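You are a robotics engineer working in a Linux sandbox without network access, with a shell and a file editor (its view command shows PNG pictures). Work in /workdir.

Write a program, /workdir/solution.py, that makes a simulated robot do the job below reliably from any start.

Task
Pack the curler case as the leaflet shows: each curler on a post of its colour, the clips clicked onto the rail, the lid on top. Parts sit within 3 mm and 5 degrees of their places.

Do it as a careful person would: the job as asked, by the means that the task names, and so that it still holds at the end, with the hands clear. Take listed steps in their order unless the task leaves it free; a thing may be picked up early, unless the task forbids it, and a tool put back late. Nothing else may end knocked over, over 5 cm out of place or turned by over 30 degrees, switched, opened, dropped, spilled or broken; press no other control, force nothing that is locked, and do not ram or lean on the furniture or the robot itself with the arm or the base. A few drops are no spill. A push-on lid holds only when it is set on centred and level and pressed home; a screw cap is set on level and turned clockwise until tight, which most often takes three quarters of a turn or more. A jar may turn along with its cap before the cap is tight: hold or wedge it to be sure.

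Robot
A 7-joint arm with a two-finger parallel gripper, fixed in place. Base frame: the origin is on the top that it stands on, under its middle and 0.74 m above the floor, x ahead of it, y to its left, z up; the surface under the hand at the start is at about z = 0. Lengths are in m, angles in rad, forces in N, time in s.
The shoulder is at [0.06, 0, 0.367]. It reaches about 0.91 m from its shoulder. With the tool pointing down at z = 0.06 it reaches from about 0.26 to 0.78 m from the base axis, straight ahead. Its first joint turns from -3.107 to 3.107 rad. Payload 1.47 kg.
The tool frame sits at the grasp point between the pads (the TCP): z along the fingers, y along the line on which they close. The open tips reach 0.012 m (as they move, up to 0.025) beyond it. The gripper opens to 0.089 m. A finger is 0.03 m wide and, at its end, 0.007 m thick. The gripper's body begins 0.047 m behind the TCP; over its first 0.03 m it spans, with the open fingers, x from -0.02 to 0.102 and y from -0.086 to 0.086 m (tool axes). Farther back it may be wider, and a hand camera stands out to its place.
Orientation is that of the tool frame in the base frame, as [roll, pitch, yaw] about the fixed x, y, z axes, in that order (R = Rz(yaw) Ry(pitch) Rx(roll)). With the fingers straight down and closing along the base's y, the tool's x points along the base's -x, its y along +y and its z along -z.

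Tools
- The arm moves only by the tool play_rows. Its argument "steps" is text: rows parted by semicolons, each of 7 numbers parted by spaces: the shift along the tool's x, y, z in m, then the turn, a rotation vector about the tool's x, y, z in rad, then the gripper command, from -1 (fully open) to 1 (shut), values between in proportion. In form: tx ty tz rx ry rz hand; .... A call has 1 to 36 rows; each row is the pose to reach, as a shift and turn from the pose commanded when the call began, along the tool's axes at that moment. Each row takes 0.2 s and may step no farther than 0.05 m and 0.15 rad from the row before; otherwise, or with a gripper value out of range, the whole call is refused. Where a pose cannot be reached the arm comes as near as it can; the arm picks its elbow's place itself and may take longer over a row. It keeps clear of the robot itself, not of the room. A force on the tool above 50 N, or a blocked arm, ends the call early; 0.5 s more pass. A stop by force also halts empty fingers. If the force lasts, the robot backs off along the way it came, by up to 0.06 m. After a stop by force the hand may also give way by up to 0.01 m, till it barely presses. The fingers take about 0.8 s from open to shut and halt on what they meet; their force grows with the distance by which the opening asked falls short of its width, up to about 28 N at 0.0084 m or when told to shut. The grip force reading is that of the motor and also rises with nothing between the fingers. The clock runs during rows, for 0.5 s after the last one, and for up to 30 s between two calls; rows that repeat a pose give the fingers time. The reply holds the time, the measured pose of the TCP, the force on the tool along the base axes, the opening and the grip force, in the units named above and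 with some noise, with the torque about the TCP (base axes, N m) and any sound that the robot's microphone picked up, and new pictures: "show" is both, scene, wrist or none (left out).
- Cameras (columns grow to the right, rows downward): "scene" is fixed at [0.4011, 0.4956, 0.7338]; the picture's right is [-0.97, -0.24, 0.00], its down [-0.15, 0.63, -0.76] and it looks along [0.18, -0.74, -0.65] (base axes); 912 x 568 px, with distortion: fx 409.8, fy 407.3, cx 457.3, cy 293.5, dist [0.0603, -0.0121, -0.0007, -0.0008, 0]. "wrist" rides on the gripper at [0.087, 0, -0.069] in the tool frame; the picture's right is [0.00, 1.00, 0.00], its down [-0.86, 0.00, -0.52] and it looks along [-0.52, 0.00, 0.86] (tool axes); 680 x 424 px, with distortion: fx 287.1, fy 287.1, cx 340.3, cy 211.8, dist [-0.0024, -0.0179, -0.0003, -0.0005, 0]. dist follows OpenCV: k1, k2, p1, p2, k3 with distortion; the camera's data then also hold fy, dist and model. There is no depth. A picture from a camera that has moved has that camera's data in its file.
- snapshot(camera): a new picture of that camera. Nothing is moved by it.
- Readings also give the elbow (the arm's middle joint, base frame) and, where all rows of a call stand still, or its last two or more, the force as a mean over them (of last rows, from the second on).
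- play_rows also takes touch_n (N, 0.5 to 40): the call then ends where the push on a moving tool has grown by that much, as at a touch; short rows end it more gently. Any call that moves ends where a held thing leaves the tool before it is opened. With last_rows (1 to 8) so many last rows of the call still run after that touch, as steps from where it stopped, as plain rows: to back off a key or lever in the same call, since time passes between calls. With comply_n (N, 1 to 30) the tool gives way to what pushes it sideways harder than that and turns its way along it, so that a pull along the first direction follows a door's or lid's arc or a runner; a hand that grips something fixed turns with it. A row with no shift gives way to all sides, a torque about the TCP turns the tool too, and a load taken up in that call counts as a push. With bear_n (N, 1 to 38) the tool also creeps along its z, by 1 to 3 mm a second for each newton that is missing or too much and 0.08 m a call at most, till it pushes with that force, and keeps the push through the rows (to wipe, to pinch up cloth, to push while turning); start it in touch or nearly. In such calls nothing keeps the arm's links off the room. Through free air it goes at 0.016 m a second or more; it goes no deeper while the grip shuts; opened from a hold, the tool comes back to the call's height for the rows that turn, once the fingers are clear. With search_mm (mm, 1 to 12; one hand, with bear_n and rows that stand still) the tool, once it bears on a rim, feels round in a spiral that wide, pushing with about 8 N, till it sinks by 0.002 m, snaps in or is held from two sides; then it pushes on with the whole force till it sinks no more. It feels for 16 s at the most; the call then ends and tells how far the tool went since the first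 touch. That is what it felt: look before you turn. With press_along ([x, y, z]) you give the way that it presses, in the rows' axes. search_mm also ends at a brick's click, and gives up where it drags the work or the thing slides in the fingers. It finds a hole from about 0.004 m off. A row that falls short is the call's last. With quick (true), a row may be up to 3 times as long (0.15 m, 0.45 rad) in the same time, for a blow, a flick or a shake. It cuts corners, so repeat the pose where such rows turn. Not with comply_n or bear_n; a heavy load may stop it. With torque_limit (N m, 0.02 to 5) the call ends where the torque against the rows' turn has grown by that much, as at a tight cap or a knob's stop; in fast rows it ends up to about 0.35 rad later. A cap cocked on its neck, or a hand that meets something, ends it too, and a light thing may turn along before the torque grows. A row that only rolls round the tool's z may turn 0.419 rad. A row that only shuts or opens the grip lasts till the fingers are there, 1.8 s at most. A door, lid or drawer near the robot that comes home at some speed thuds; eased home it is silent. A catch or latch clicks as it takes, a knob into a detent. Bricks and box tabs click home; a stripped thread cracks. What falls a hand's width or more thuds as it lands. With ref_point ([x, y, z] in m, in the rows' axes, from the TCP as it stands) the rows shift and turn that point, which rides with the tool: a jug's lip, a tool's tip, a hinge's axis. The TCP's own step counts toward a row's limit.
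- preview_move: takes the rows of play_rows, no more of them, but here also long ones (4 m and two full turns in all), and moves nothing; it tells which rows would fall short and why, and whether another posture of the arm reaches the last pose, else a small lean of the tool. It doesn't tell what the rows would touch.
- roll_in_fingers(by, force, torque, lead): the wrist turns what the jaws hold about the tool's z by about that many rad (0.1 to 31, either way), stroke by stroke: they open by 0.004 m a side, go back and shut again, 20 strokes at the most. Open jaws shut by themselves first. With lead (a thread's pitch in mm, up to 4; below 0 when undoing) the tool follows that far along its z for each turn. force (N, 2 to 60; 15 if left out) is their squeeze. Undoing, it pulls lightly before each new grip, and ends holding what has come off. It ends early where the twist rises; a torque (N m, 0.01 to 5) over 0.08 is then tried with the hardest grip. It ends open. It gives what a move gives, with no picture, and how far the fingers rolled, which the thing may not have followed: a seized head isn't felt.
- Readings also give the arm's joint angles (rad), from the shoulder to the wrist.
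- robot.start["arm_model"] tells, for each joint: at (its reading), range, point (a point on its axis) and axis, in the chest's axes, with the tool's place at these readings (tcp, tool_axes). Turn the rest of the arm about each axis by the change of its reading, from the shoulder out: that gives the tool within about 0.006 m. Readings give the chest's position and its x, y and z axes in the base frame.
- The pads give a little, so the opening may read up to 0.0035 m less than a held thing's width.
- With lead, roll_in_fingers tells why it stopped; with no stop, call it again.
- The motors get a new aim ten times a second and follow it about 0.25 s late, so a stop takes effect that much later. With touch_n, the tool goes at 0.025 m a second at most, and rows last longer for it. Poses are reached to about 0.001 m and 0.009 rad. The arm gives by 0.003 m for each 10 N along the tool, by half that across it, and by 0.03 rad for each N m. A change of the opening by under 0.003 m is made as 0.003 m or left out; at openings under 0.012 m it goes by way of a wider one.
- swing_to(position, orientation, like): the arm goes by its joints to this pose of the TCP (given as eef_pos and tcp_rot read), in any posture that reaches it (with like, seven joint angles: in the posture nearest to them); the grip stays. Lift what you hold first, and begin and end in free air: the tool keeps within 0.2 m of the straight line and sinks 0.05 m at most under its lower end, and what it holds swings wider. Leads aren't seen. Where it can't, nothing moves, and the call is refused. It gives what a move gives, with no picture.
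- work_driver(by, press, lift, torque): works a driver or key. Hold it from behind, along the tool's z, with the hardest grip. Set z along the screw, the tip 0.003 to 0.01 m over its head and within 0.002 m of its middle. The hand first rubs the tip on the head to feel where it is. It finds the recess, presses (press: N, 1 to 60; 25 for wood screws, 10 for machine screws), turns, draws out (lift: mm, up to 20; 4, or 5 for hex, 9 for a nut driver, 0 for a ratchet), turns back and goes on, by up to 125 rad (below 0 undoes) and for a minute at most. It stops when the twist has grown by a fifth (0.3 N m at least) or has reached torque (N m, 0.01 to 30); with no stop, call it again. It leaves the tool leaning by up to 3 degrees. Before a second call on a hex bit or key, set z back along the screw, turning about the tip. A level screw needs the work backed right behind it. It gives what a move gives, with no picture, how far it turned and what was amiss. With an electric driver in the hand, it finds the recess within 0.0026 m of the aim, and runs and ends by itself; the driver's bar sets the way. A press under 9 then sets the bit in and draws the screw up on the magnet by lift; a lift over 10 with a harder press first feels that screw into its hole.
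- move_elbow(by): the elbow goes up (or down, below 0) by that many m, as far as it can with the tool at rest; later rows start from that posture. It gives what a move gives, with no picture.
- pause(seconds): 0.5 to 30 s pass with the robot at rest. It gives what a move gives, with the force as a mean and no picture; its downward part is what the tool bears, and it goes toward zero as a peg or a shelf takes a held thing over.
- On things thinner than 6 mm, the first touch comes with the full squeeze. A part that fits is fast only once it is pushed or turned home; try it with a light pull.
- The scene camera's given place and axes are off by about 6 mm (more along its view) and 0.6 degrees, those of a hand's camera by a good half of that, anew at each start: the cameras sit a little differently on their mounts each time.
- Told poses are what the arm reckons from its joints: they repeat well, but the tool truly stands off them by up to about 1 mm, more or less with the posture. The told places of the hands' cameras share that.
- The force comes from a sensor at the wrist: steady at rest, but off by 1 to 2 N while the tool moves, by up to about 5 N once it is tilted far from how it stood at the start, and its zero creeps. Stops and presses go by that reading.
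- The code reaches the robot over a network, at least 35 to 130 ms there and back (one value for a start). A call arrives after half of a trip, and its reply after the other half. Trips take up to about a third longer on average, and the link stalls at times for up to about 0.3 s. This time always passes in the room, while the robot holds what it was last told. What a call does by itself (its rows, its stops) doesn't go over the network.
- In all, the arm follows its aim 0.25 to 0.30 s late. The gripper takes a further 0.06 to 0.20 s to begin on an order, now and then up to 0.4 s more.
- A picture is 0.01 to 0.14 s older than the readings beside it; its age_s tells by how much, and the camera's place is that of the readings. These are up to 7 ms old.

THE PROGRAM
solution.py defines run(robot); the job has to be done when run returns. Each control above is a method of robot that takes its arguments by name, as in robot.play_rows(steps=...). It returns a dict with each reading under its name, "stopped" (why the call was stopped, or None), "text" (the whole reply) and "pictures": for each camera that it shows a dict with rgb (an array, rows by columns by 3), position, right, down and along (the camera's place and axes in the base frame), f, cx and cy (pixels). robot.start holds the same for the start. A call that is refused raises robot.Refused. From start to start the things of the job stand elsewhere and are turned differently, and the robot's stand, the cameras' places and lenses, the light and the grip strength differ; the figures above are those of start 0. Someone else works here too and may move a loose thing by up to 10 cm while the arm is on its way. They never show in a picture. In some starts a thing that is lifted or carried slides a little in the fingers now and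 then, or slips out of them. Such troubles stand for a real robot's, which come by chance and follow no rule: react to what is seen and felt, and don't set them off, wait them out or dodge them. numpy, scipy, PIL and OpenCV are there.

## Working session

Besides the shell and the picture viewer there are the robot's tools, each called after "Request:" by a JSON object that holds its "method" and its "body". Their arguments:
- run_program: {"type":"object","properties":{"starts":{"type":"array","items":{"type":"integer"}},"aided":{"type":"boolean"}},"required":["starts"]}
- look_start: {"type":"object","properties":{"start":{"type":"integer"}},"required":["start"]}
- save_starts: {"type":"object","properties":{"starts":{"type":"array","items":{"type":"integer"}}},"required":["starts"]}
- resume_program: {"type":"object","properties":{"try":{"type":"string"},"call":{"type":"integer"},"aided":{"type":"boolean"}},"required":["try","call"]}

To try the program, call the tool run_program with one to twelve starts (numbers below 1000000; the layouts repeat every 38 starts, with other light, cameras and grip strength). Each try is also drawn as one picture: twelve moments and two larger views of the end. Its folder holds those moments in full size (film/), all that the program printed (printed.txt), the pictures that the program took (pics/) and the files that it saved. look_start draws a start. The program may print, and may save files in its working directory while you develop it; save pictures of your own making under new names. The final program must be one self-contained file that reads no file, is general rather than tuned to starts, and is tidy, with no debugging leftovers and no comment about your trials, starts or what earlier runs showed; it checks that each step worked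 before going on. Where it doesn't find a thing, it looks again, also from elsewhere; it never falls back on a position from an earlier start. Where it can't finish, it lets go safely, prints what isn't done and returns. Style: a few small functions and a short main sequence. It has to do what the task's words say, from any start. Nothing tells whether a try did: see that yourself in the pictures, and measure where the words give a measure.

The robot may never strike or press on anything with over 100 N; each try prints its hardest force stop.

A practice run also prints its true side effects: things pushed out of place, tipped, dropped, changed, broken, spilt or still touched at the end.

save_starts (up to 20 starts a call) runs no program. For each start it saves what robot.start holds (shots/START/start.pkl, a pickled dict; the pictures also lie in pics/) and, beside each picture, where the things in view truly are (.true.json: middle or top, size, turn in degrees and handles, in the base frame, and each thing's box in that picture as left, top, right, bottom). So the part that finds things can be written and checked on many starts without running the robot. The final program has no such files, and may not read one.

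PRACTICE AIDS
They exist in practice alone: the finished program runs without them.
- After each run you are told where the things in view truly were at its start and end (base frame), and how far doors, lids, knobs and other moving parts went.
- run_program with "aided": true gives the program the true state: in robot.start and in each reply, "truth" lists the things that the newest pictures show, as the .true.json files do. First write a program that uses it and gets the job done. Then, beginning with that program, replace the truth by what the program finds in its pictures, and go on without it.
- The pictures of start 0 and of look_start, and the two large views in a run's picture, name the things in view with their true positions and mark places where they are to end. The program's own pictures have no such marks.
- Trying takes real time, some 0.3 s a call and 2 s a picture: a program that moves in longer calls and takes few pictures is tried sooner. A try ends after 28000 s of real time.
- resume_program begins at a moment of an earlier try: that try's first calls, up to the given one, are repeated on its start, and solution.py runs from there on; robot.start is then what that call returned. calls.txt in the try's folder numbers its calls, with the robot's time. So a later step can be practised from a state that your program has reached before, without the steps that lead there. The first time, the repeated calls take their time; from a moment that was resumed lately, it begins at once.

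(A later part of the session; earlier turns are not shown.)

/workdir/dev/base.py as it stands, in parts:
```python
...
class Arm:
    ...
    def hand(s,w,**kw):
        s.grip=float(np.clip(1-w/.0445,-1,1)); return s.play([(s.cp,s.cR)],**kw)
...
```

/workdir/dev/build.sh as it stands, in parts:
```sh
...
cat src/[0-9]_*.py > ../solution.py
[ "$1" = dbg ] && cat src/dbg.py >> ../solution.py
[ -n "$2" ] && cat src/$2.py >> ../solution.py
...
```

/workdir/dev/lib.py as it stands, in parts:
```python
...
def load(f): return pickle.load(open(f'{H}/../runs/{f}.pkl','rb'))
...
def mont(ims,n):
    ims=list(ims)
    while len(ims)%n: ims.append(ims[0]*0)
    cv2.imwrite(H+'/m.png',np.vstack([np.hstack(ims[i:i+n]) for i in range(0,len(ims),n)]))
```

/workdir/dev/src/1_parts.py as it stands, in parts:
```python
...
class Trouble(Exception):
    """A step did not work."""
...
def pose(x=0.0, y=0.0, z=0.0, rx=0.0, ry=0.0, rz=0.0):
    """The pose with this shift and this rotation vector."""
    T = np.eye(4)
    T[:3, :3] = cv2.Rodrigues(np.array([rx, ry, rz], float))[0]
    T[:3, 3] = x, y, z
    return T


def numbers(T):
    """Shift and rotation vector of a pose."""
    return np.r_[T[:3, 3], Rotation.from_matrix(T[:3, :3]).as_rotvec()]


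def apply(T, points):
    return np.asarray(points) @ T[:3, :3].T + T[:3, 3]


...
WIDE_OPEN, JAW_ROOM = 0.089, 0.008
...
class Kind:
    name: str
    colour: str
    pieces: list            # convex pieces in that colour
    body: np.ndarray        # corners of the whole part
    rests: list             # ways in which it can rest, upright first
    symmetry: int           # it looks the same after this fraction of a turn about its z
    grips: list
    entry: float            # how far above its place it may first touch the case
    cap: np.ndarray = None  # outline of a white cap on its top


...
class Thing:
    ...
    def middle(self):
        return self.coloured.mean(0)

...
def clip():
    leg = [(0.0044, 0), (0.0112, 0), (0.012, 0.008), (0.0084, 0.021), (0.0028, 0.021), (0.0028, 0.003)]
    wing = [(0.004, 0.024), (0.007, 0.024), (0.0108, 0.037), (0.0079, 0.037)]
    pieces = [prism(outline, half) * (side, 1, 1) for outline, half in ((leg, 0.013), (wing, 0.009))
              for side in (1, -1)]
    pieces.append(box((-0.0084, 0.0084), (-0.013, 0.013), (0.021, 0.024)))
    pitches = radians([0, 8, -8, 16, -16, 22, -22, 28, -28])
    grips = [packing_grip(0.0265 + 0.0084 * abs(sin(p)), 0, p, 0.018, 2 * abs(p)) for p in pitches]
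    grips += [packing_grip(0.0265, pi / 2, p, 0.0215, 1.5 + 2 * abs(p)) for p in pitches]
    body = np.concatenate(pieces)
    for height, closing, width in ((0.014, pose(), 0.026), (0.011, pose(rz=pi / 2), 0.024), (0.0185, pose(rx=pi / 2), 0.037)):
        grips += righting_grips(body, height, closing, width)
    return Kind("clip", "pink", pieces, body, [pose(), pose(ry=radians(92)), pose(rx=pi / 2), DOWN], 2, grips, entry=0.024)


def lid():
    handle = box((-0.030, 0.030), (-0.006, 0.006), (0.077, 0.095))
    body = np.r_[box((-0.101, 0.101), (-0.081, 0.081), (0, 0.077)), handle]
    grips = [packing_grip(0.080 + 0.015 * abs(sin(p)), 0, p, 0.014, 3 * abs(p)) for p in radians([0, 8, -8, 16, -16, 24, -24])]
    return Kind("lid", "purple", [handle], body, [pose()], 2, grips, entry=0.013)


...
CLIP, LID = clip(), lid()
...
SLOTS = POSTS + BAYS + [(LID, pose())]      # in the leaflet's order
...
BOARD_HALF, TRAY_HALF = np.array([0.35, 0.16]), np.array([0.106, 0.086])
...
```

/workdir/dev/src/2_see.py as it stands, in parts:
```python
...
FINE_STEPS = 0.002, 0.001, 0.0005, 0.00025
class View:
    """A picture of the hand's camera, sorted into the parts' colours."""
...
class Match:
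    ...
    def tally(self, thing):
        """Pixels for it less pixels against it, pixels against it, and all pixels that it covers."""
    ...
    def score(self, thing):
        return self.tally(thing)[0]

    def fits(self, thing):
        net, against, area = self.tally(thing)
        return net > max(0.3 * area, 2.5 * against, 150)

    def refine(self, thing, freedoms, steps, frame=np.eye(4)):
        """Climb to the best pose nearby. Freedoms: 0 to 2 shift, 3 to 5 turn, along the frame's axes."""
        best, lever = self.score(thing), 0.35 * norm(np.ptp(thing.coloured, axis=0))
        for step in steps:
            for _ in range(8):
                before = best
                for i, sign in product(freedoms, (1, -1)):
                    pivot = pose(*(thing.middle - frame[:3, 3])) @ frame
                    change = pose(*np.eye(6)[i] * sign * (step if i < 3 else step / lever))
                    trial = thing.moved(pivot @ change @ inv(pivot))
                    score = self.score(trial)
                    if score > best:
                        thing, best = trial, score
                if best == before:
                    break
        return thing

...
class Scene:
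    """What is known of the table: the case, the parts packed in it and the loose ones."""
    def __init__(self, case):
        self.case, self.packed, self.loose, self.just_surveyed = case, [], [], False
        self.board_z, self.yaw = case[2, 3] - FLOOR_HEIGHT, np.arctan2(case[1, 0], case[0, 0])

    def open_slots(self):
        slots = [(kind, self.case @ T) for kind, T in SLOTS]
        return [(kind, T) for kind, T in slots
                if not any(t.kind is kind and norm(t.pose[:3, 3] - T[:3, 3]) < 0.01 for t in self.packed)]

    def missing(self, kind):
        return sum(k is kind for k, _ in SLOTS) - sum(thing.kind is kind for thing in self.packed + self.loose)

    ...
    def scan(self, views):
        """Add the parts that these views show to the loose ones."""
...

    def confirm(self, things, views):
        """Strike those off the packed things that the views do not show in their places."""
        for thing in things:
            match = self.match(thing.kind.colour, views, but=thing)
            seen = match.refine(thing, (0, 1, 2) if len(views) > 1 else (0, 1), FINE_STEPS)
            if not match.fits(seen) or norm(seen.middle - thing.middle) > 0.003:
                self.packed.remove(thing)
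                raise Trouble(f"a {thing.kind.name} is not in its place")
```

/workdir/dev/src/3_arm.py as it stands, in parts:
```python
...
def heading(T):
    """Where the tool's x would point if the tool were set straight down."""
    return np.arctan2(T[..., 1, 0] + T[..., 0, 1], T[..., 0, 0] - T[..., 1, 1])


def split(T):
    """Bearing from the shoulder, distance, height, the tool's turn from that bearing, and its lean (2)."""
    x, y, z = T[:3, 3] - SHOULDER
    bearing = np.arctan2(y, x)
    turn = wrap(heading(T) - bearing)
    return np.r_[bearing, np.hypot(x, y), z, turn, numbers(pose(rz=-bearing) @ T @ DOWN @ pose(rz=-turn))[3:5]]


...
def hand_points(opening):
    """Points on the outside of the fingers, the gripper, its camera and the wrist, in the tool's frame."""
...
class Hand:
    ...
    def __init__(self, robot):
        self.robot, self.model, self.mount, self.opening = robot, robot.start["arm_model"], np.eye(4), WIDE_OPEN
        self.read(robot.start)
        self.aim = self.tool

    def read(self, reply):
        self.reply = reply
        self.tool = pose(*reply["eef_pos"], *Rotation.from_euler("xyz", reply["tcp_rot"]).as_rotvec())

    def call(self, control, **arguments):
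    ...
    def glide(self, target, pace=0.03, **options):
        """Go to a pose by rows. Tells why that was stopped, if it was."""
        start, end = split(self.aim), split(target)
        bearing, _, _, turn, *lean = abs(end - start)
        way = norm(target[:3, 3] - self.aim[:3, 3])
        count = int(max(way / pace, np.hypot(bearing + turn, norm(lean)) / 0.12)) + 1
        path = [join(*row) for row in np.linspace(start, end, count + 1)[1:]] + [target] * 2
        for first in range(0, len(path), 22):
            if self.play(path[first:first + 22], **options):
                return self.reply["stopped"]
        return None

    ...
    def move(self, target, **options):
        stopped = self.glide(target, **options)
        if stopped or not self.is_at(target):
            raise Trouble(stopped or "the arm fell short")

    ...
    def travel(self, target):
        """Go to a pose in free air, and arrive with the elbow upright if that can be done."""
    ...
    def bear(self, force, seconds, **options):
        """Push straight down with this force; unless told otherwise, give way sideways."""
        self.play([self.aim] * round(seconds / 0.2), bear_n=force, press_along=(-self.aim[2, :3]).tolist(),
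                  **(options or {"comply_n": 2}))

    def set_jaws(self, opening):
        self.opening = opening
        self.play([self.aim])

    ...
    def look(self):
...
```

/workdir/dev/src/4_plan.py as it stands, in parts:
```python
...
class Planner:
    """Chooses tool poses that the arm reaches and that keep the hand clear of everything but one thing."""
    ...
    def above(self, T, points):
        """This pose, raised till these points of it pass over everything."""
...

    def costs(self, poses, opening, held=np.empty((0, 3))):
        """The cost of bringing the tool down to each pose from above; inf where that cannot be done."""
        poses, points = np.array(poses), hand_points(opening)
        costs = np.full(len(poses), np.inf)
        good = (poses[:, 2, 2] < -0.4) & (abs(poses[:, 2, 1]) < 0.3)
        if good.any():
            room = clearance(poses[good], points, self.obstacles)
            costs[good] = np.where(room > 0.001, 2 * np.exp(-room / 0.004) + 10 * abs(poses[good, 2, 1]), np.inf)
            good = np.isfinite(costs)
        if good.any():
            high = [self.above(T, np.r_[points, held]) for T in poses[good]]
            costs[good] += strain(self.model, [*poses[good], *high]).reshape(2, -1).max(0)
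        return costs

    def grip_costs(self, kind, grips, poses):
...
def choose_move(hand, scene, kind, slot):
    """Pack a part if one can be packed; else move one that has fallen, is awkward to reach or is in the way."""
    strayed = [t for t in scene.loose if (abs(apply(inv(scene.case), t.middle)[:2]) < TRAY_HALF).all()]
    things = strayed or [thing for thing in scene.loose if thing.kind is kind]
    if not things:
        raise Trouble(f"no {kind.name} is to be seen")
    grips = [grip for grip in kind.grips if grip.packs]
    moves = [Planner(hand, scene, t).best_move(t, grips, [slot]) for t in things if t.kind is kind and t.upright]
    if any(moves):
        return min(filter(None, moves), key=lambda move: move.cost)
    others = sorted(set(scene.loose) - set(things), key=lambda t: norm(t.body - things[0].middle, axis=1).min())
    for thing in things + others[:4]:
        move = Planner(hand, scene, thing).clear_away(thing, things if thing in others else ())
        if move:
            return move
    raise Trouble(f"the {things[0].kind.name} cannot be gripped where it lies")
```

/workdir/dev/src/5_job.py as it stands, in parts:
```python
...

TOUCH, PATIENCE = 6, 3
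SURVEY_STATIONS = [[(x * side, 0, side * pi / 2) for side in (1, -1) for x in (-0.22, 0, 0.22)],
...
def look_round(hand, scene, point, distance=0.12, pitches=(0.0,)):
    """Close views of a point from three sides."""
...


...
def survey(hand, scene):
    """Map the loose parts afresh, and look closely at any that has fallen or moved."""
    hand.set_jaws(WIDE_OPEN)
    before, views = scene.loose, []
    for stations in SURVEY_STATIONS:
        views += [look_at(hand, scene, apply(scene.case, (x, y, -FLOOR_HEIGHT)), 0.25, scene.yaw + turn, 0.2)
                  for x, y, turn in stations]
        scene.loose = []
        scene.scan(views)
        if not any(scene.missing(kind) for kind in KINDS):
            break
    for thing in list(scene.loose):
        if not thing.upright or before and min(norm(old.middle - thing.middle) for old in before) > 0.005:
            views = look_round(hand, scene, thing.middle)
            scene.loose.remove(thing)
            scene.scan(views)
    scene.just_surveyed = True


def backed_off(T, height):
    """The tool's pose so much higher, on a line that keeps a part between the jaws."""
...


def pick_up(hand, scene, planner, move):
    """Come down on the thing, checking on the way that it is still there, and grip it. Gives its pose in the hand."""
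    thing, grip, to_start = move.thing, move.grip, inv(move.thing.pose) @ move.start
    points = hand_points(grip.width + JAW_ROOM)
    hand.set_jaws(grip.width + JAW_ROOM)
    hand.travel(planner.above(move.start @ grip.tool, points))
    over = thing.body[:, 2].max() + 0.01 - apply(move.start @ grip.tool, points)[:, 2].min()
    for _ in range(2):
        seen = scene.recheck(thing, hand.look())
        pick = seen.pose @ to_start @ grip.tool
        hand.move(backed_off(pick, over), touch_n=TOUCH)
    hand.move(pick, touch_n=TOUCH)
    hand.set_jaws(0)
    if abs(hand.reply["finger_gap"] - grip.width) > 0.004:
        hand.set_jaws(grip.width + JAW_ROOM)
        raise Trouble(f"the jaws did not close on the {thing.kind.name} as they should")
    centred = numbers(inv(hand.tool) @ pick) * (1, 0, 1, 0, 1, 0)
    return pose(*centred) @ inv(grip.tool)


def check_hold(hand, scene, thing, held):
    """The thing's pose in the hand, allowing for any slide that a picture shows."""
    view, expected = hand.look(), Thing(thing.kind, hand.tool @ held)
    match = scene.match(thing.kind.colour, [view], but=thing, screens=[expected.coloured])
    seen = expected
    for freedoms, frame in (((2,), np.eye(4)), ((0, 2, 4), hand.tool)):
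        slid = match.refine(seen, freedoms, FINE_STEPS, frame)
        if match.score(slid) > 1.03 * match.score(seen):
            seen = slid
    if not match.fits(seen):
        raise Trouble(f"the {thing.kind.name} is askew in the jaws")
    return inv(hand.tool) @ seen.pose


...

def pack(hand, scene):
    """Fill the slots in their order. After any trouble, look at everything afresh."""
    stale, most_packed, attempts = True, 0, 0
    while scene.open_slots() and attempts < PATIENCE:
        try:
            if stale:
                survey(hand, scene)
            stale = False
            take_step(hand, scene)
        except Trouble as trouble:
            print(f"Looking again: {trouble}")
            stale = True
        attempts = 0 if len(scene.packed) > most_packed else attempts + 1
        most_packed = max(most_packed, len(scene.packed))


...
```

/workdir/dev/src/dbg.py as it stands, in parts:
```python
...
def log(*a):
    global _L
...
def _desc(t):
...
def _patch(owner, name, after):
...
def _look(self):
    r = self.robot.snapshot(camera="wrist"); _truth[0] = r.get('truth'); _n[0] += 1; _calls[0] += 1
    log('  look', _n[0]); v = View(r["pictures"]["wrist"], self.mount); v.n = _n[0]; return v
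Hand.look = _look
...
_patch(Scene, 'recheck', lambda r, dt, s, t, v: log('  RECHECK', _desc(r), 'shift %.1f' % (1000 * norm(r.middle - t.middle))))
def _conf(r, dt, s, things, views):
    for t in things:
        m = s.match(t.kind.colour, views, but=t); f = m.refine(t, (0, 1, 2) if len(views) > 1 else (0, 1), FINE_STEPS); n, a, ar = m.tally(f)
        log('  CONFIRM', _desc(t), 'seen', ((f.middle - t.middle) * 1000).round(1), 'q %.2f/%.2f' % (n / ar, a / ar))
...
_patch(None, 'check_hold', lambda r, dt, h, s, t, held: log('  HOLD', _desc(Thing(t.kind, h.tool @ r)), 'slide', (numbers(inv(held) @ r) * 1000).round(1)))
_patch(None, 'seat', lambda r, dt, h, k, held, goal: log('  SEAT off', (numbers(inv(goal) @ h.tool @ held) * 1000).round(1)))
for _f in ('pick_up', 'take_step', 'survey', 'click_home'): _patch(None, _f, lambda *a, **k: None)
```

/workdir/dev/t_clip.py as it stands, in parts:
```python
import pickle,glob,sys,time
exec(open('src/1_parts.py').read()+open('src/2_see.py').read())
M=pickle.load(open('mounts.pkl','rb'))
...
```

```bash
cd /workdir; sed -n 463,495p runs/011_start4/log.txt | cut -c1-200; ls runs/011_start4/pics | sed -n '1,4p;66,68p'; grep -n "look 71\|look 70\|look 69" runs/011_start2/log.txt
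```

```text
MOVE 1s #12 cost 2.23 w 18 clip   [455.6 -80.   75.3] tilt 2.6 yaw 134.3  ERR [-0.4 -1.   1.3] true tilt 0 yaw -45.0 
     [457. -79. 108.] hd 134 p 0 r -3 -> [457. -80. 107.] hd 135 p 0 r 0 pack
    c344 t653 r1  [456.6 -79.6 195.3] F [0.0, 0.2, 0.3] gap 0.0256 j [-0.24  2.46  0.    0.68 -1.75] mean force: [0.13, 0.26, 0.4]
    c345 t656 r9  [457.  -79.3 158.4] F [0.1, 0.4, 0.6] gap 0.0256 j [-0.2   2.45 -0.01  0.61 -2.52] mean force: [0.1, 0.32, 0.44]
  look 78
  RECHECK clip   [455.6 -79.5  75.3] tilt 2.6 yaw 132.3  ERR [-0.4 -0.5  1.3] true tilt 0 yaw -45.0 shift 0.5
    c347 t658 r3 {'touch_n': 6} [457.4 -77.2 129.5] F [0.1, 0.2, 0.6] gap 0.0256 j [-0.2   2.47 -0.01  0.51 -2.48] mean force: [0.27, 0.33, 0.47]
  look 79
  RECHECK clip   [455.6 -79.   75.3] tilt 2.6 yaw 132.3  ERR [-0.4 -0.   1.3] true tilt 0 yaw -45.0 shift 1.0
    c349 t659 r3 {'touch_n': 6} [457.4 -77.2 129.6] F [0.2, 0.3, 0.6] gap 0.0256 j [-0.2   2.47 -0.01  0.51 -2.48] mean force: [0.2, 0.31, 0.55]
    c350 t661 r3 {'touch_n': 6} [456.3 -78.1 107.6] F [0.2, 0.3, 0.5] gap 0.0256 j [-0.18  2.46  0.03  0.45 -2.51] mean force: [0.18, 0.33, 0.4]
    c351 t662 r1  [456.1 -78.3 107.7] F [-0.5, -0.7, 0.5] gap 0.0188 j [-0.18  2.47  0.04  0.45 -2.52] mean force: [-0.24, -0.21, 0.67]
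    c352 t665 r8  [456.  -77.6 184.1] F [0.9, 0.1, -9.1] gap 0.0192 j [-0.19  2.44 -0.02  0.69 -2.48] mean force: [0.68, -0.34, -9.39]
    c353 t666 r3  [456.8 -78.8 185.2] F [-0.4, 3.6, -5.0] gap 0.0188 j [-0.2   2.46  0.01  0.66 -2.55] mean force: [-0.32, 3.46, -5.07]
  look 80
  HOLD clip   [453.4 -75.6 149.8] tilt 19.7 yaw 134.4  ERR [-0.6 -1.6  0.8] true tilt 23 yaw -45.0 slide [  11.2   -0.    -1.9   -0.  -344.1    0. ]
    c355 t668 r5  [451.6 -75.  185. ] F [0.7, -1.4, -9.2] gap 0.0183 j [-0.14  2.68 -0.67  0.32 -1.92] mean force: [0.78, -0.33, -8.62]
    c356 t669 r4 {'touch_n': 6} [451.6 -74.  183.5] F [0.6, -0.4, -8.0] gap 0.0183 j [-0.13  2.69 -0.68  0.32 -1.91] stopped in row 1: the force on the tool changed by as much as was asked; the comman
    c357 t673 r18 {'bear_n': 9, 'comply_n': 2} [452.6 -66.7 173.8] F [0.0, 4.0, -3.8] gap 0.0181 j [-0.12  2.67 -0.73  0.32 -1.83] mean force: [0.25, 3.97, -4.04]
    c358 t679 r5 {'bear_n': 9, 'search_mm': 5} [448.3 -52.  147.6] F [0.2, 0.5, -7.0] gap 0.0181 j [-0.11  2.67 -0.95  0.25 -1.56] mean force: [-0.8, 3.77, -3.75] | the tool went since the first touch
    c359 t683 r18 {'bear_n': 9, 'comply_n': 2} [446.2 -47.1 137. ] F [-0.8, 3.6, -3.8] gap 0.0181 j [-0.12  2.66 -1.05  0.23 -1.46] mean force: [-1.02, 2.65, -4.31]
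!! seat Trouble: the clip does not go in
    c360 t685 r6 {'bear_n': 1, 'comply_n': 2} [446.4 -48.5 140.4] F [0.7, -3.2, -8.8] gap 0.0181 j [-0.12  2.67 -1.01  0.24 -1.5 ] mean force: [0.37, -0.48, -7.21]
    c361 t687 r6  [446.3 -47.9 185.9] F [0.9, -0.7, -8.8] gap 0.0181 j [-0.1   2.71 -0.72  0.35 -1.77] mean force: [0.82, -0.92, -8.69]
    c362 t688 r4  [451.9 -70.8 187.9] F [0.1, 4.4, -4.2] gap 0.0181 j [-0.13  2.66 -0.67  0.39 -1.9 ] mean force: [0.18, 3.81, -4.45]
    c363 t689 r5 {'touch_n': 6} [451.6 -71.2 188.3] F [0.4, 1.5, -7.0] gap 0.0181 j [-0.13  2.66 -0.66  0.4  -1.91] stopped in row 1: the force on the tool changed by as much as was asked; the command
    c364 t691 r8 {'bear_n': 3, 'comply_n': 2} [452.  -71.8 188.6] F [0.5, 1.7, -6.7] gap 0.0181 j [-0.13  2.66 -0.66  0.4  -1.91] mean force: [0.59, 2.15, -6.39]
    c365 t693 r6 {'bear_n': 1, 'comply_n': 1.5} [451.7 -72.2 189.5] F [0.7, -0.3, -8.5] gap 0.0181 j [-0.13  2.66 -0.67  0.4  -1.9 ] mean force: [0.85, 0.11, -8.16]
    c366 t695 r1  [452.  -72.1 189.8] F [0.2, 0.1, 0.4] gap 0.026 j [-0.13  2.66 -0.68  0.41 -1.89] mean force: [0.08, 0.29, -1.89]
    c367 t696 r6  [452.2 -70.7 220.2] F [0.2, 0.0, 0.4] gap 0.026 j [-0.13  2.64 -0.58  0.51 -1.98] mean force: [0.1, 0.18, 0.46]
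    c368 t698 r3  [452.2 -70.7 220.1] F [0.1, 0.1, 0.3] gap 0.026 j [-0.13  2.64 -0.58  0.51 -1.98] mean force: [0.19, 0.12, 0.39]
!! take_step Trouble: the clip does not go in
    c369 t699 r1  [452.2 -71.1 220.1] F [0.2, 0.1, 0.2] gap 0.0883 j [-0.13  2.64 -0.58  0.51 -1.98] mean force: [0.2, 0.15, 0.31]
000_scene.json
000_scene.png
000_wrist.json
000_wrist.png
148_wrist.png
154_wrist.json
154_wrist.png
435:  look 69
438:  look 70
445:  look 71
```

```bash
cd /workdir; grep -n -B2 -A14 "HOLD lid" runs/011_start2/log.txt | cut -c1-210 | sed -n '1,17p;36,54p'; ls runs/011_start2/pics | tr '\n' ' ' | sed 's/_wrist.json//g; s/[0-9]*_wrist.png//g'; cat dev/mont.py
```

```text
444-    c319 t601 r11  [ 472.5 -170.8  237.2] F [-0.4, -0.4, -2.4] gap 0.0141 j [0.01 2.27 0.   0.83 0.38] mean force: [-0.7, -0.08, -2.47]
445-  look 71
446:  HOLD lid    [ 480.2 -178.3  187.8] tilt 7.7 yaw -44.6  ERR [ 8.2 -8.3  7.8] true tilt 0 yaw 135.0 slide [  17.    -0.     8.3   -0.  -134.7    0. ]
447-    c321 t603 r4  [ 470.1 -167.6  230.3] F [-0.4, 0.1, -2.3] gap 0.0141 j [0.01 2.17 0.06 0.97 0.33] mean force: [-0.42, 0.05, -2.46]
448-    c322 t604 r5 {'touch_n': 6} [ 470.6 -168.4  227.7] F [-0.1, -0.4, -2.6] gap 0.0141 j [0.01 2.17 0.05 0.96 0.34] stopped in row 1: the force on the tool changed by as much as was asked; the commanded pos
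449-    c323 t607 r14 {'bear_n': 9, 'comply_n': 2} [ 470.3 -168.   203.4] F [-0.4, 0.0, -2.5] gap 0.0141 j [0.01 2.22 0.01 0.85 0.38] mean force: [-0.38, 0.47, 1.07]
450-    c324 t621 r5 {'bear_n': 9, 'search_mm': 5} [ 469.5 -165.7  153.5] F [-0.5, -0.1, -1.9] gap 0.0141 j [0.   2.31 0.04 0.65 0.36] mean force: [-1.05, -0.58, 3.58] | the tool went since the first touch: [-0
451-    c325 t624 r14 {'bear_n': 9, 'comply_n': 2} [ 471.  -166.8  153.2] F [-1.4, -0.1, 6.1] gap 0.0141 j [0.   2.3  0.04 0.65 0.36] mean force: [-1.61, 0.01, 6.24]
452-!! seat Trouble: the lid does not go in
453-    c326 t626 r6 {'bear_n': 1, 'comply_n': 2} [ 469.1 -166.   154.1] F [-0.8, -0.2, -0.2] gap 0.0141 j [0.   2.3  0.04 0.66 0.35] mean force: [-0.09, -0.3, 0.56]
454-    c327 t629 r8  [ 468.9 -166.6  236.8] F [-0.2, -0.1, -2.8] gap 0.0141 j [-0.01  2.23  0.03  0.91  0.36] mean force: [-0.52, -0.1, -2.37]
455-    c328 t632 r11  [ 611.9 -371.   228.6] F [-0.5, -0.1, -2.6] gap 0.0141 j [-0.06  0.84  0.08  1.46  0.16] mean force: [-0.25, -0.19, -2.17]
456-    c329 t637 r6 {'touch_n': 6} [ 611.6 -371.   125.6] F [-0.6, -0.3, -2.4] gap 0.0141 j [-0.06  0.98  0.08  1.23  0.16] stopped in row 4: the force on the tool changed by as much as was asked; the commande
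457-    c330 t639 r8 {'bear_n': 3, 'comply_n': 2} [ 611.4 -370.4  123.9] F [-0.1, -0.2, -0.8] gap 0.0141 j [-0.07  1.03  0.08  1.19  0.15] mean force: [-0.97, 0.23, 0.15]
458-    c331 t641 r6 {'bear_n': 1, 'comply_n': 1.5} [ 611.6 -370.7  124.2] F [-0.3, 0.0, -1.7] gap 0.0141 j [-0.06  1.02  0.08  1.2   0.15] mean force: [-0.34, -0.08, -1.47]
459-    c332 t642 r1  [ 611.7 -370.7  124.3] F [-0.5, 0.0, -0.2] gap 0.0216 j [-0.06  1.02  0.08  1.2   0.15] mean force: [-0.55, 0.1, -0.46]
460-    c333 t644 r6  [ 611.8 -370.4  154.3] F [-0.4, -0.4, -0.4] gap 0.0216 j [-0.07  1.    0.08  1.26  0.16] mean force: [-0.47, -0.21, -0.2]
--
590-    c419 t822 r10  [ 473.2 -170.7  237.7] F [0.0, 0.0, -2.3] gap 0.0141 j [ 0.1   2.26 -0.01  0.83  0.4 ] mean force: [-0.51, 0.18, -2.43]
591-  look 95
592:  HOLD lid    [ 478.3 -175.9  185.3] tilt 5.5 yaw -45.0  ERR [ 5.3 -4.9  5.3] true tilt 0 yaw 135.0 slide [ 11.7  -0.    4.9  -0.  -96.2   0. ]
593-    c421 t824 r3  [ 471.7 -168.   232.6] F [-0.2, 0.0, -2.5] gap 0.0141 j [0.1  2.19 0.03 0.93 0.36] mean force: [-0.24, -0.08, -2.39]
594-    c422 t828 r5 {'touch_n': 6} [ 471.6 -168.3  159.8] F [-0.6, 0.0, -1.9] gap 0.0141 j [0.09 2.25 0.02 0.73 0.36] mean force: [-0.71, -0.23, -1.82] | stopped in row 5: the force on the tool changed by as m
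595-    c423 t831 r14 {'bear_n': 9, 'comply_n': 2} [ 473.  -168.9  153.9] F [-1.5, -0.7, 7.4] gap 0.0141 j [ 0.08  2.3  -0.01  0.64  0.4 ] mean force: [-1.94, 0.18, 4.7]
596-    c424 t841 r5 {'bear_n': 9, 'search_mm': 5} [ 470.6 -168.8  151.1] F [0.5, -1.6, -1.9] gap 0.0141 j [ 0.05  2.41 -0.08  0.47  0.48] mean force: [-2.27, -0.18, 5.47] | the tool went since the first touch:
597-    c425 t845 r14 {'bear_n': 9, 'comply_n': 2} [ 472.  -168.6  150.1] F [0.6, 1.2, 6.7] gap 0.0141 j [ 0.05  2.4  -0.08  0.48  0.48] mean force: [-0.69, 1.26, 6.19]
598-    c426 t847 r8 {'bear_n': 20, 'comply_n': 2} [ 471.8 -168.6  150. ] F [-2.3, 0.3, 19.3] gap 0.0141 j [ 0.05  2.41 -0.07  0.46  0.47] mean force: [-2.3, 0.88, 16.62]
599-  SEAT off [  17.3    0.6    5.3    9.3 -174.3  -15.5]
600-    c427 t849 r6 {'bear_n': 1, 'comply_n': 1.5} [ 469.5 -167.6  151.3] F [1.1, 0.6, 1.8] gap 0.0141 j [ 0.04  2.43 -0.09  0.44  0.49] mean force: [2.11, -0.35, 2.79]
601-    c428 t851 r1  [ 469.3 -167.6  151.4] F [0.1, -0.4, -0.1] gap 0.0216 j [ 0.04  2.44 -0.09  0.44  0.49] mean force: [0.5, -0.22, -0.54]
602-    c429 t853 r6  [ 469.2 -167.9  180.5] F [-0.1, -0.2, -0.2] gap 0.0216 j [ 0.04  2.44 -0.08  0.51  0.48] mean force: [-0.16, -0.17, -0.06]
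603-    c430 t854 r3  [ 469.1 -167.9  180.4] F [0.0, -0.3, -0.1] gap 0.0216 j [ 0.04  2.44 -0.08  0.51  0.48] mean force: [-0.06, -0.25, -0.13]
604-    c431 t857 r14  [ 473.2 -170.8  251.6] F [-0.3, 0.1, -0.2] gap 0.0216 j [-0.01  2.25  0.    0.87  1.75] mean force: [-0.24, 0.01, -0.02]
605-  look 96
606-    c433 t862 r17  [ 473.3 -169.8  252. ] F [-0.2, -0.2, -0.2] gap 0.0216 j [-0.01  2.25  0.    0.87  0.  ] mean force: [-0.21, -0.1, -0.11]
000_scene.json 000_scene.png 000  004  007  009  014  016  019  024  028  030  033  039  044  047  051  054  062  072  075  078  085  095  099  101  108  118  121  124  131  140  143  146  153  162  166  169  175  184  188  190  196  205  209  211  217  226  231  233  239  248  251  254  262  272  275  277  284  295  299  301  311  321  324  327  336  347  349  351  353  359  361  367  388  390  392  397  401  403  405  407  410  413  415  421  441  443  445  451  455  457  459  461  463  466  468  475  487  489  492  import sys,pickle,cv2,numpy as np
def load(f):
    return pickle.load(open(f,'rb'))['pic']['rgb'][...,::-1] if f.endswith('pkl') else cv2.imread(f)
n=int(sys.argv[1]); sc=float(sys.argv[2])
ims=[cv2.resize(load(f),None,fx=sc,fy=sc,interpolation=cv2.INTER_CUBIC) for f in sys.argv[3:]]
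while len(ims)%n: ims.append(ims[0]*0)
cv2.imwrite('/workdir/dev/m.png',np.vstack([np.hstack(ims[i:i+n]) for i in range(0,len(ims),n)]))
```

```bash
cd /workdir/dev; cat >> lib.py <<'E'
import json
def picfile(run,n): return sorted(glob.glob(f'{H}/../runs/{run}/pics/*_wrist.png'),key=lambda f:int(os.path.basename(f).split('_')[0]))[n]
def pic(run,n):
    f=picfile(run,n); d=json.load(open(f[:-4]+'.json')); d['rgb']=cv2.imread(f)[...,::-1]; return d
E
cat > show.py <<'E'
from lib import *
n=int(sys.argv[1]); ims=[]
for a in sys.argv[2:]:
    if '_' in a: run=a
    else: ims.append(cv2.imread(picfile(run,int(a))))
mont(ims,n)
E
python show.py 2 011_start2 69 70 71 96 011_start4 64 65; cat $(python -c "
from lib import *
print(picfile('011_start2',71)[:-4]+'.json')")
```

```text
{"position": [0.534, -0.2322, 0.307], "right": [-0.7015, -0.7127, -0.0023], "down": [-0.6113, 0.6, 0.5161], "along": [-0.3664, 0.3634, -0.8566], "f": 287.1, "cx": 340.3, "cy": 211.8, "fy": 287.1, "dist": [-0.0024, -0.0179, -0.0003, -0.0005, 0], "model": "radial", "age_s": 0.047}
```

View /workdir/dev/m.png

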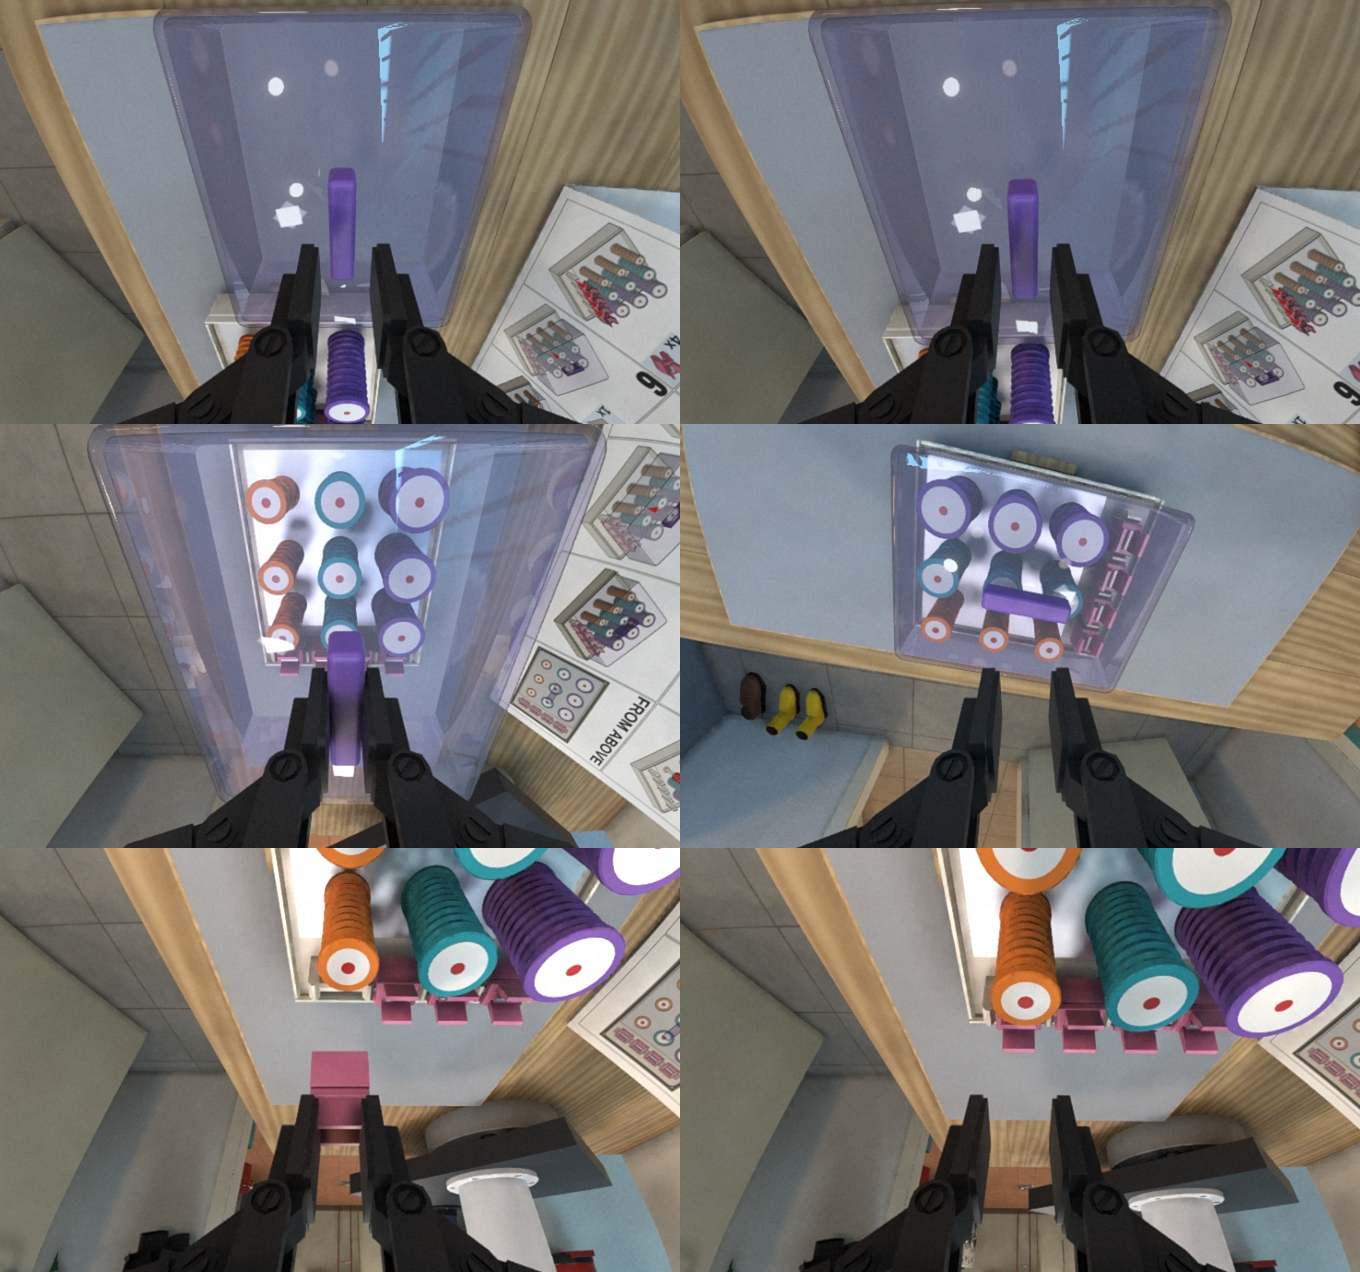

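```bash
cd /workdir/dev; cat > t_a.py <<'E'
from lib import *
ims=[]
for n in (70,71,83):
    p=pic('011_start2',n); v=View(p,np.eye(4))
    im=cv2.undistort(np.ascontiguousarray(p["rgb"]), v.K, np.array(p['dist']))[...,::-1].copy()
    a=im[160:400,260:430]
    m=np.zeros_like(im); m[v.hidden]=(90,90,90); m[v.masks['purple']]=(255,0,255); s=np.uint8(np.clip(v.strength['purple']*100,0,255))
    ims+= [cv2.resize(x,None,fx=1.3,fy=1.3) for x in (a,m[160:400,260:430],cv2.cvtColor(s,cv2.COLOR_GRAY2BGR)[160:400,260:430])]
mont(ims,6)
E
python t_a.py
```

```text
(no output)
```

View /workdir/dev/m.png

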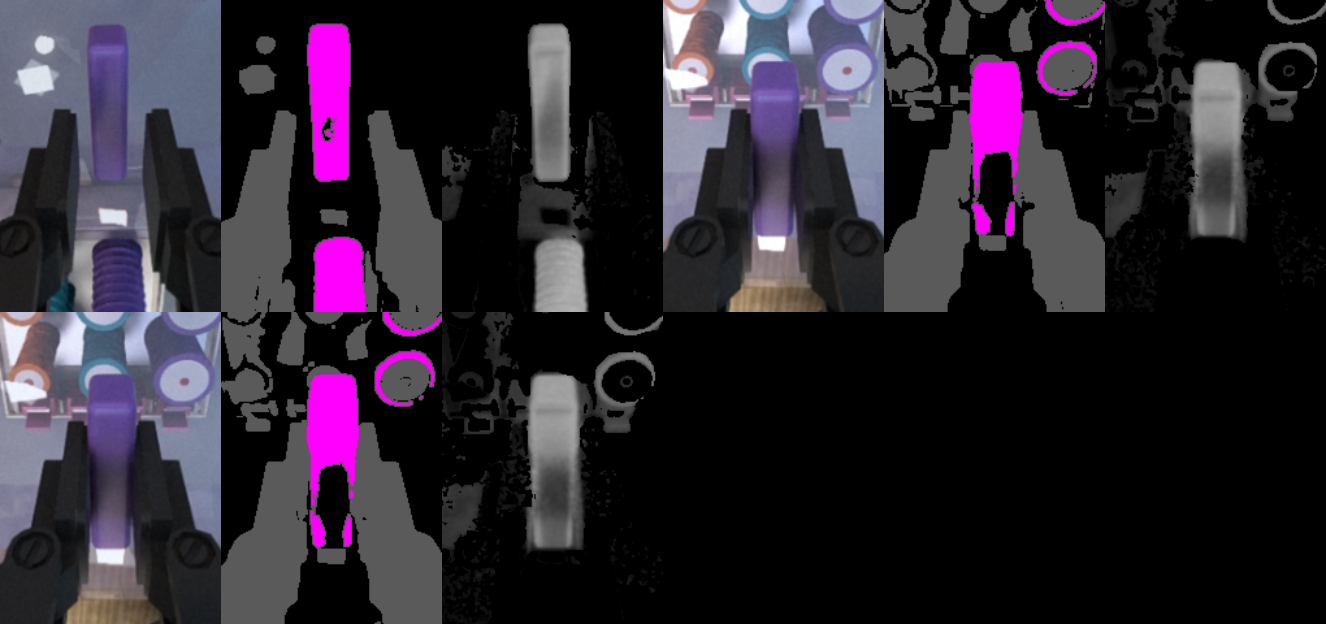

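```bash
cd /workdir; grep -h "snap" runs/011_start*/log.txt | cut -c1-190; grep -h "CONFIRM lid" runs/011*/log.txt; cd dev; python - <<'E'
p='src/2_see.py'; s=open(p).read()
s=s.replace('''    def refine(self, thing, freedoms, steps, frame=np.eye(4)):
        """Climb to the best pose nearby. Freedoms: 0 to 2 shift, 3 to 5 turn, along the frame's axes."""
''','''    def refine(self, thing, freedoms, steps, frame=None):
        """Climb to the best pose nearby. Freedoms: 0 to 2 shift, 3 to 5 turn; in a frame, or about its middle."""
''')
s=s.replace('''pivot = pose(*(thing.middle - frame[:3, 3])) @ frame''','''pivot = pose(*thing.middle) if frame is None else frame''')
s=s.replace('''        self.case, self.packed, self.loose, self.just_surveyed = case, [], [], False
''','''        self.case, self.packed, self.loose, self.just_surveyed = case, [], [], False
        self.failed = []        # tool poses of moves that went wrong
''')
s=s.replace('''    def missing(self, kind):''','''    def fills_slot(self, thing, within):
        return any(kind is thing.kind and abs(thing.pose[:3, 3] - T[:3, 3]).max() < within for kind, T in self.open_slots())

    def missing(self, kind):''')
s=s[:s.index("    def confirm(self")]+'''    def shows(self, thing, views):
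        """Whether the views show a packed thing in its place."""
        match = self.match(thing.kind.colour, views, but=thing)
        seen = match.refine(thing, (0, 1, 2) if len(views) > 1 else (0, 1), FINE_STEPS)
        return match.fits(seen) and abs(seen.middle - thing.middle).max() < 0.003
'''
open(p,'w').write(s)

p='src/3_arm.py'; s=open(p).read()
s=s.replace('''        self.read(robot.start)
        self.aim = self.tool
''','''        self.snaps = 0
        self.read(robot.start)
        self.aim = self.tool
''')
s=s.replace('''        self.reply = reply
''','''        self.reply = reply
        self.snaps += "snap" in reply["text"] or "click" in reply["text"]
''')
s=s.replace('''        count = int(max(way / pace, np.hypot(bearing + turn, norm(lean)) / 0.12)) + 1
''','''        angle = np.hypot(bearing + turn, norm(lean))
        if way < 0.0007 and angle < 0.01:
            return None
        count = int(max(way / pace, angle / 0.12)) + 1
''')
open(p,'w').write(s)

p='src/4_plan.py'; s=open(p).read()
s=s.replace('''.reshape(2, -1).max(0)
        return costs
''','''.reshape(2, -1).max(0)
        return costs + sum(2.0 * ((abs(poses - T) * (1, 1, 1, 10)).max((1, 2)) < 0.1) for T in self.scene.failed)
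''')
open(p,'w').write(s)

p='src/5_job.py'; s=open(p).read()
s=s.replace("TOUCH, PATIENCE = 6, 3","TOUCH, PULL, PATIENCE = 6, 4.5, 8")
s=s.replace('''            scene.scan(views)
    scene.just_surveyed = True
''','''            scene.scan(views)
    for thing in list(scene.loose):
        if thing.kind is not CLIP and scene.fills_slot(thing, 0.0025):
            scene.loose.remove(thing)
            scene.packed.append(thing)
    scene.just_surveyed = True
''')
s=s.replace('''        hand.set_jaws(grip.width + JAW_ROOM)
        raise Trouble(f"the jaws''','''        raise Trouble(f"the jaws''')
a=s.index("def check_hold"); b=s.index("def pack(")
s=s[:a]+'''def comes_loose(hand):
    """Whether what is held follows a light pull."""
    stopped = hand.glide(backed_off(hand.aim, 0.008), pace=0.002, touch_n=PULL)
    if not hand.holding:
        raise Trouble("the part slipped from the jaws")
    return not stopped


def check_hold(hand, scene, thing, held):
    """The thing's pose in the hand, allowing for any slide or swing that a picture shows."""
    if not hand.holding:
        raise Trouble(f"the {thing.kind.name} slipped from the jaws")
    view, seen = hand.look(), Thing(thing.kind, hand.tool @ held)
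    match = scene.match(thing.kind.colour, [view], but=thing, screens=[seen.coloured])
    pads = pose(*apply(hand.tool, (0, 0, 0.01)), rz=heading(hand.tool))
    for freedoms, gain in (((2,), 1.03), ((2, 4), 1.08)):
        slid = match.refine(seen, freedoms, FINE_STEPS, pads)
        if match.score(slid) > gain * match.score(seen):
            seen = slid
    if not match.fits(seen):
        raise Trouble(f"the {thing.kind.name} is askew in the jaws")
    return inv(hand.tool) @ seen.pose


def seat(hand, scene, move, held):
    """Ease the held part into its place in the case, feeling for it if it catches, and press it home."""
    def short():
        return (hand.tool @ held)[2, 3] - move.goal[2, 3]

    kind, snaps = move.thing.kind, hand.snaps
    for feel in (False, True):
        if feel:
            hand.bear(9, 1, search_mm=5)
        hand.bear(9, min(7, 2 + short() / 0.016))
        if short() > 0.0025 or not hand.holding:
            held = check_hold(hand, scene, move.thing, held)
        if short() < 0.0035:
            break
    else:
        raise Trouble(f"the {kind.name} does not go in")
    for force in kind.presses:
        if hand.snaps == snaps and hand.holding:
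            hand.bear(force, 1.2)
    if kind is CLIP and hand.snaps == snaps:
        hand.bear(1, 1.2)
        if comes_loose(hand):
            raise Trouble("the clip did not click")


def deliver(hand, scene, planner, move, held):
    """Take the held thing to its goal. If that fails while it is held, put it back where it came from."""
    def over(T):
        return planner.above(T, np.r_[hand_points(move.grip.width), apply(held, kind.body)])

    def lower(goal, height):
        hand.travel(over(goal @ inv(held)))
        hand.glide(pose(z=height) @ goal @ inv(held), touch_n=TOUCH)

    def set_down(goal):
        lower(goal, 0.005)
        hand.bear(3, 1.6)

    kind = move.thing.kind
    try:
        hand.move(over(hand.aim), pace=0.015)
        hand.travel(over(move.goal @ inv(held)))
        held = check_hold(hand, scene, move.thing, held)
        if scene.fills_slot(Thing(kind, move.goal), 0.001):
            lower(move.goal, kind.entry)
            seat(hand, scene, move, held)
        else:
            set_down(move.goal)
    except Trouble:
        if hand.holding:
            hand.bear(1, 1.2)
            hand.glide(over(hand.aim), pace=0.015)
            set_down(move.start)
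        raise


def let_go(hand, planner):
    """Take the load off, open the jaws and rise clear."""
    if hand.holding:
        hand.bear(1, 1.2, comply_n=1.5)
        hand.set_jaws(hand.reply["finger_gap"] + JAW_ROOM)
    hand.glide(backed_off(hand.aim, 0.03), pace=0.01)
    hand.glide(planner.above(hand.aim, hand_points(hand.opening)))


def carry_out(hand, scene, move):
    """Make a move. Gives the thing as it is left: one that is fast stays where it is."""
    planner = Planner(hand, scene, move.thing)
    try:
        held = pick_up(hand, scene, planner, move)
        if not comes_loose(hand):
            return move.thing
        deliver(hand, scene, planner, move, held)
        return Thing(move.thing.kind, move.goal)
    except Trouble:
        scene.failed += [move.start @ move.grip.tool, move.goal @ move.grip.tool]
        raise
    finally:
        scene.loose.remove(move.thing)
        scene.just_surveyed = False
        let_go(hand, planner)


def confirm(hand, scene, things, views):
    """Strike off the packed things that are not seen in their places, even at a closer look."""
    for thing in things:
        if not (views and scene.shows(thing, views) or scene.shows(thing, look_round(hand, scene, thing.middle))):
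            scene.packed.remove(thing)
            raise Trouble(f"a {thing.kind.name} is not in its place")


def take_step(hand, scene):
    """Make one move toward filling the next open slot, and check it."""
    kind, slot = scene.open_slots()[0]
    if kind is LID and not any(map(scene.in_tray, scene.loose)):
        curlers = [thing for thing in scene.packed if thing.kind is not CLIP]
        confirm(hand, scene, curlers, look_round(hand, scene, scene.case[:3, 3], 0.18))
    thing = carry_out(hand, scene, choose_move(hand, scene, kind, slot))
    if not scene.fills_slot(thing, 0.006):
        scene.scan(look_round(hand, scene, thing.middle))
        return
    scene.packed.append(thing)
    if thing.kind is not CLIP:      # a clip has been heard or felt to be fast
        confirm(hand, scene, [thing], [] if thing.kind is LID else [hand.look()])


'''+s[b:]
open(p,'w').write(s)

p='src/2_see.py'; s=open(p).read()
s=s.replace('''    def missing(self, kind):''','''    def in_tray(self, thing):
        return (abs(apply(inv(self.case), thing.middle)[:2]) < TRAY_HALF).all()

    def missing(self, kind):''')
open(p,'w').write(s)
p='src/4_plan.py'; s=open(p).read()
s=s.replace('''    strayed = [t for t in scene.loose if (abs(apply(inv(scene.case), t.middle)[:2]) < TRAY_HALF).all()]
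    things = strayed or [''','''    things = list(filter(scene.in_tray, scene.loose)) or [''')
open(p,'w').write(s)
p='src/1_parts.py'; s=open(p).read()
s=s.replace('''    cap: np.ndarray = None''','''    presses: tuple = ()     # forces with which it is pressed home, in turn
    cap: np.ndarray = None''')
s=s.replace('''2, grips, entry=0.024)''','''2, grips,
                entry=0.024, presses=(15, 22, 28, 33, 38, 38))''')
s=s.replace('''grips, entry=0.013)''','''grips, entry=0.013, presses=(20,))''')
open(p,'w').write(s)

p='src/dbg.py'; s=open(p).read()
a=s.index("def _conf"); b=s.index("def _mv")
s=s[:a]+'''def _conf(r, dt, s, t, views):
    m = s.match(t.kind.colour, views, but=t); f = m.refine(t, (0, 1, 2) if len(views) > 1 else (0, 1), FINE_STEPS); n, a, ar = m.tally(f)
    log('  SHOWS', r, _desc(t), 'seen', ((f.middle - t.middle) * 1000).round(1), 'q %.2f/%.2f' % (n / max(ar, 1), a / max(ar, 1)))
_patch(Scene, 'shows', _conf)
'''+s[b:]
s=s.replace("lambda r, dt, h, k, held, goal: log('  SEAT off', (numbers(inv(goal) @","lambda r, dt, h, s, m, held: log('  SEAT off', (numbers(inv(m.goal) @")
s=s.replace("'survey', 'click_home')","'survey', 'deliver')")
s+='''
_k = [0]
def _keep(name):
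    f = globals()[name]
    def w(hand, scene, *a):
        st = dict(case=scene.case, mount=hand.mount, packed=[(t.kind.name, t.pose) for t in scene.packed], loose=[(t.kind.name, t.pose) for t in scene.loose], look=_n[0], tool=hand.tool, failed=list(scene.failed), call=_calls[0])
        if name == 'check_hold': st.update(thing=(a[0].kind.name, a[0].pose), held=a[1])
        _S.append((name, st)); pickle.dump((_S, _T), open('states.pkl', 'wb'))
        try: return f(hand, scene, *a)
        finally: pickle.dump((_S, _T), open('states.pkl', 'wb'))
    globals()[name] = w
_S = []; _T = {}
for _f in ('check_hold', 'survey', 'take_step'): _keep(_f)
'''
s=s.replace("_n[0] += 1; _calls[0] += 1\n","_n[0] += 1; _calls[0] += 1; _T[_n[0]] = _truth[0]\n")
open(p,'w').write(s)
E
./build.sh dbg
cat > t_a.py <<'E'
from lib import *
# replay the lid hold pictures with the new check
mount=pose(-.00214,.00032,-.00305,.0004,-.00085,-.00011)
case=pose(.4735,-.1701,.04621,rz=2.3611)
for n in (71,83,95):
    p=pic('011_start2',n); v=View(p,mount)
    cam=np.eye(4); cam[:3]=np.c_[(0,1,0),(-.8572,0,-.515),(-.515,0,.8572),(.087,0,-.069)]
    class Hd: holding=True; tool=v.told@inv(cam); look=staticmethod(lambda:v)
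    sc=Scene(case); sc.packed=[Thing(k,case@T) for k,T in SLOTS[:13]]
    held=inv(LID.grips[0].tool); r=check_hold(Hd,sc,Thing(LID,pose()),held); print(Hd.tool[:3,3].round(4),(numbers(inv(held)@r)*1000).round(1))
E
python t_a.py
```

```text
    c226 t429 r6 {'bear_n': 15, 'comply_n': 2} [ 384.  -152.2  106.2] F [-1.7, 2.1, 16.0] gap 0.018 j [0.   2.66 0.01 0.34 0.33] mean force: [-2.05, 1.52, 14.09] | heard: snap
    c248 t469 r6 {'bear_n': 28, 'comply_n': 2} [ 407.5 -127.6  106.8] F [-1.2, -0.1, 26.6] gap 0.018 j [-0.    2.62 -0.01  0.34  0.44] mean force: [-3.37, 0.49, 26.37] | heard: snap
    c272 t515 r6 {'bear_n': 22, 'comply_n': 2} [ 433.6 -106.3  107.8] F [-1.9, 1.2, 21.3] gap 0.018 j [ 0.02  2.44  0.11  0.56 -2.75] mean force: [-3.11, 1.46, 20.25] | heard: snap
    c296 t561 r6 {'bear_n': 22, 'comply_n': 2} [461.9 -86.3 107.2] F [-0.4, 0.7, 18.9] gap 0.018 j [0.01 2.13 0.22 0.93 0.32] mean force: [-2.86, 1.63, 19.8] | heard: snap
    c230 t439 r6 {'bear_n': 33, 'comply_n': 2} [ 384.1 -152.5  105.7] F [-2.9, 3.2, 35.5] gap 0.0181 j [-0.    2.67  0.02  0.31  0.34] mean force: [-2.94, 1.02, 31.76] | heard: snap
    c251 t478 r6 {'bear_n': 22, 'comply_n': 2} [ 407.8 -127.9  110.1] F [-2.0, 0.7, 22.0] gap 0.0181 j [-0.    2.62 -0.01  0.36  0.45] mean force: [-2.85, 0.92, 20.3] | heard: snap
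    c282 t536 r6 {'bear_n': 33, 'comply_n': 2} [ 433.7 -105.7  107.8] F [-3.0, 2.1, 33.5] gap 0.0181 j [-0.39  2.43  0.32  0.59  0.24] mean force: [-2.74, 1.57, 32.1] | heard: snap
    c305 t584 r6 {'bear_n': 22, 'comply_n': 2} [462.1 -85.7 107.5] F [-3.8, 2.6, 23.6] gap 0.0181 j [-0.28  2.13  0.37  0.96  0.22] mean force: [-3.11, 1.46, 20.73] | heard: snap
  CONFIRM lid    [ 473.5 -170.1   93.7] tilt 0.0 yaw -44.7  ERR [ 1.5 -0.1 -0.3] true tilt 0 yaw 135.0 seen [-1.8  0.   1. ] q 0.73/0.00
1058 ../solution.py
[ 0.472  -0.171   0.2381] [ 0.  0.  0.  0.  0. -0.]
[ 0.4723 -0.1703  0.2371] [ 0.  0.  0. -0. -0. -0.]
[ 0.4724 -0.1706  0.2387] [-0. -0.  0. -0. -0.  0.]
```

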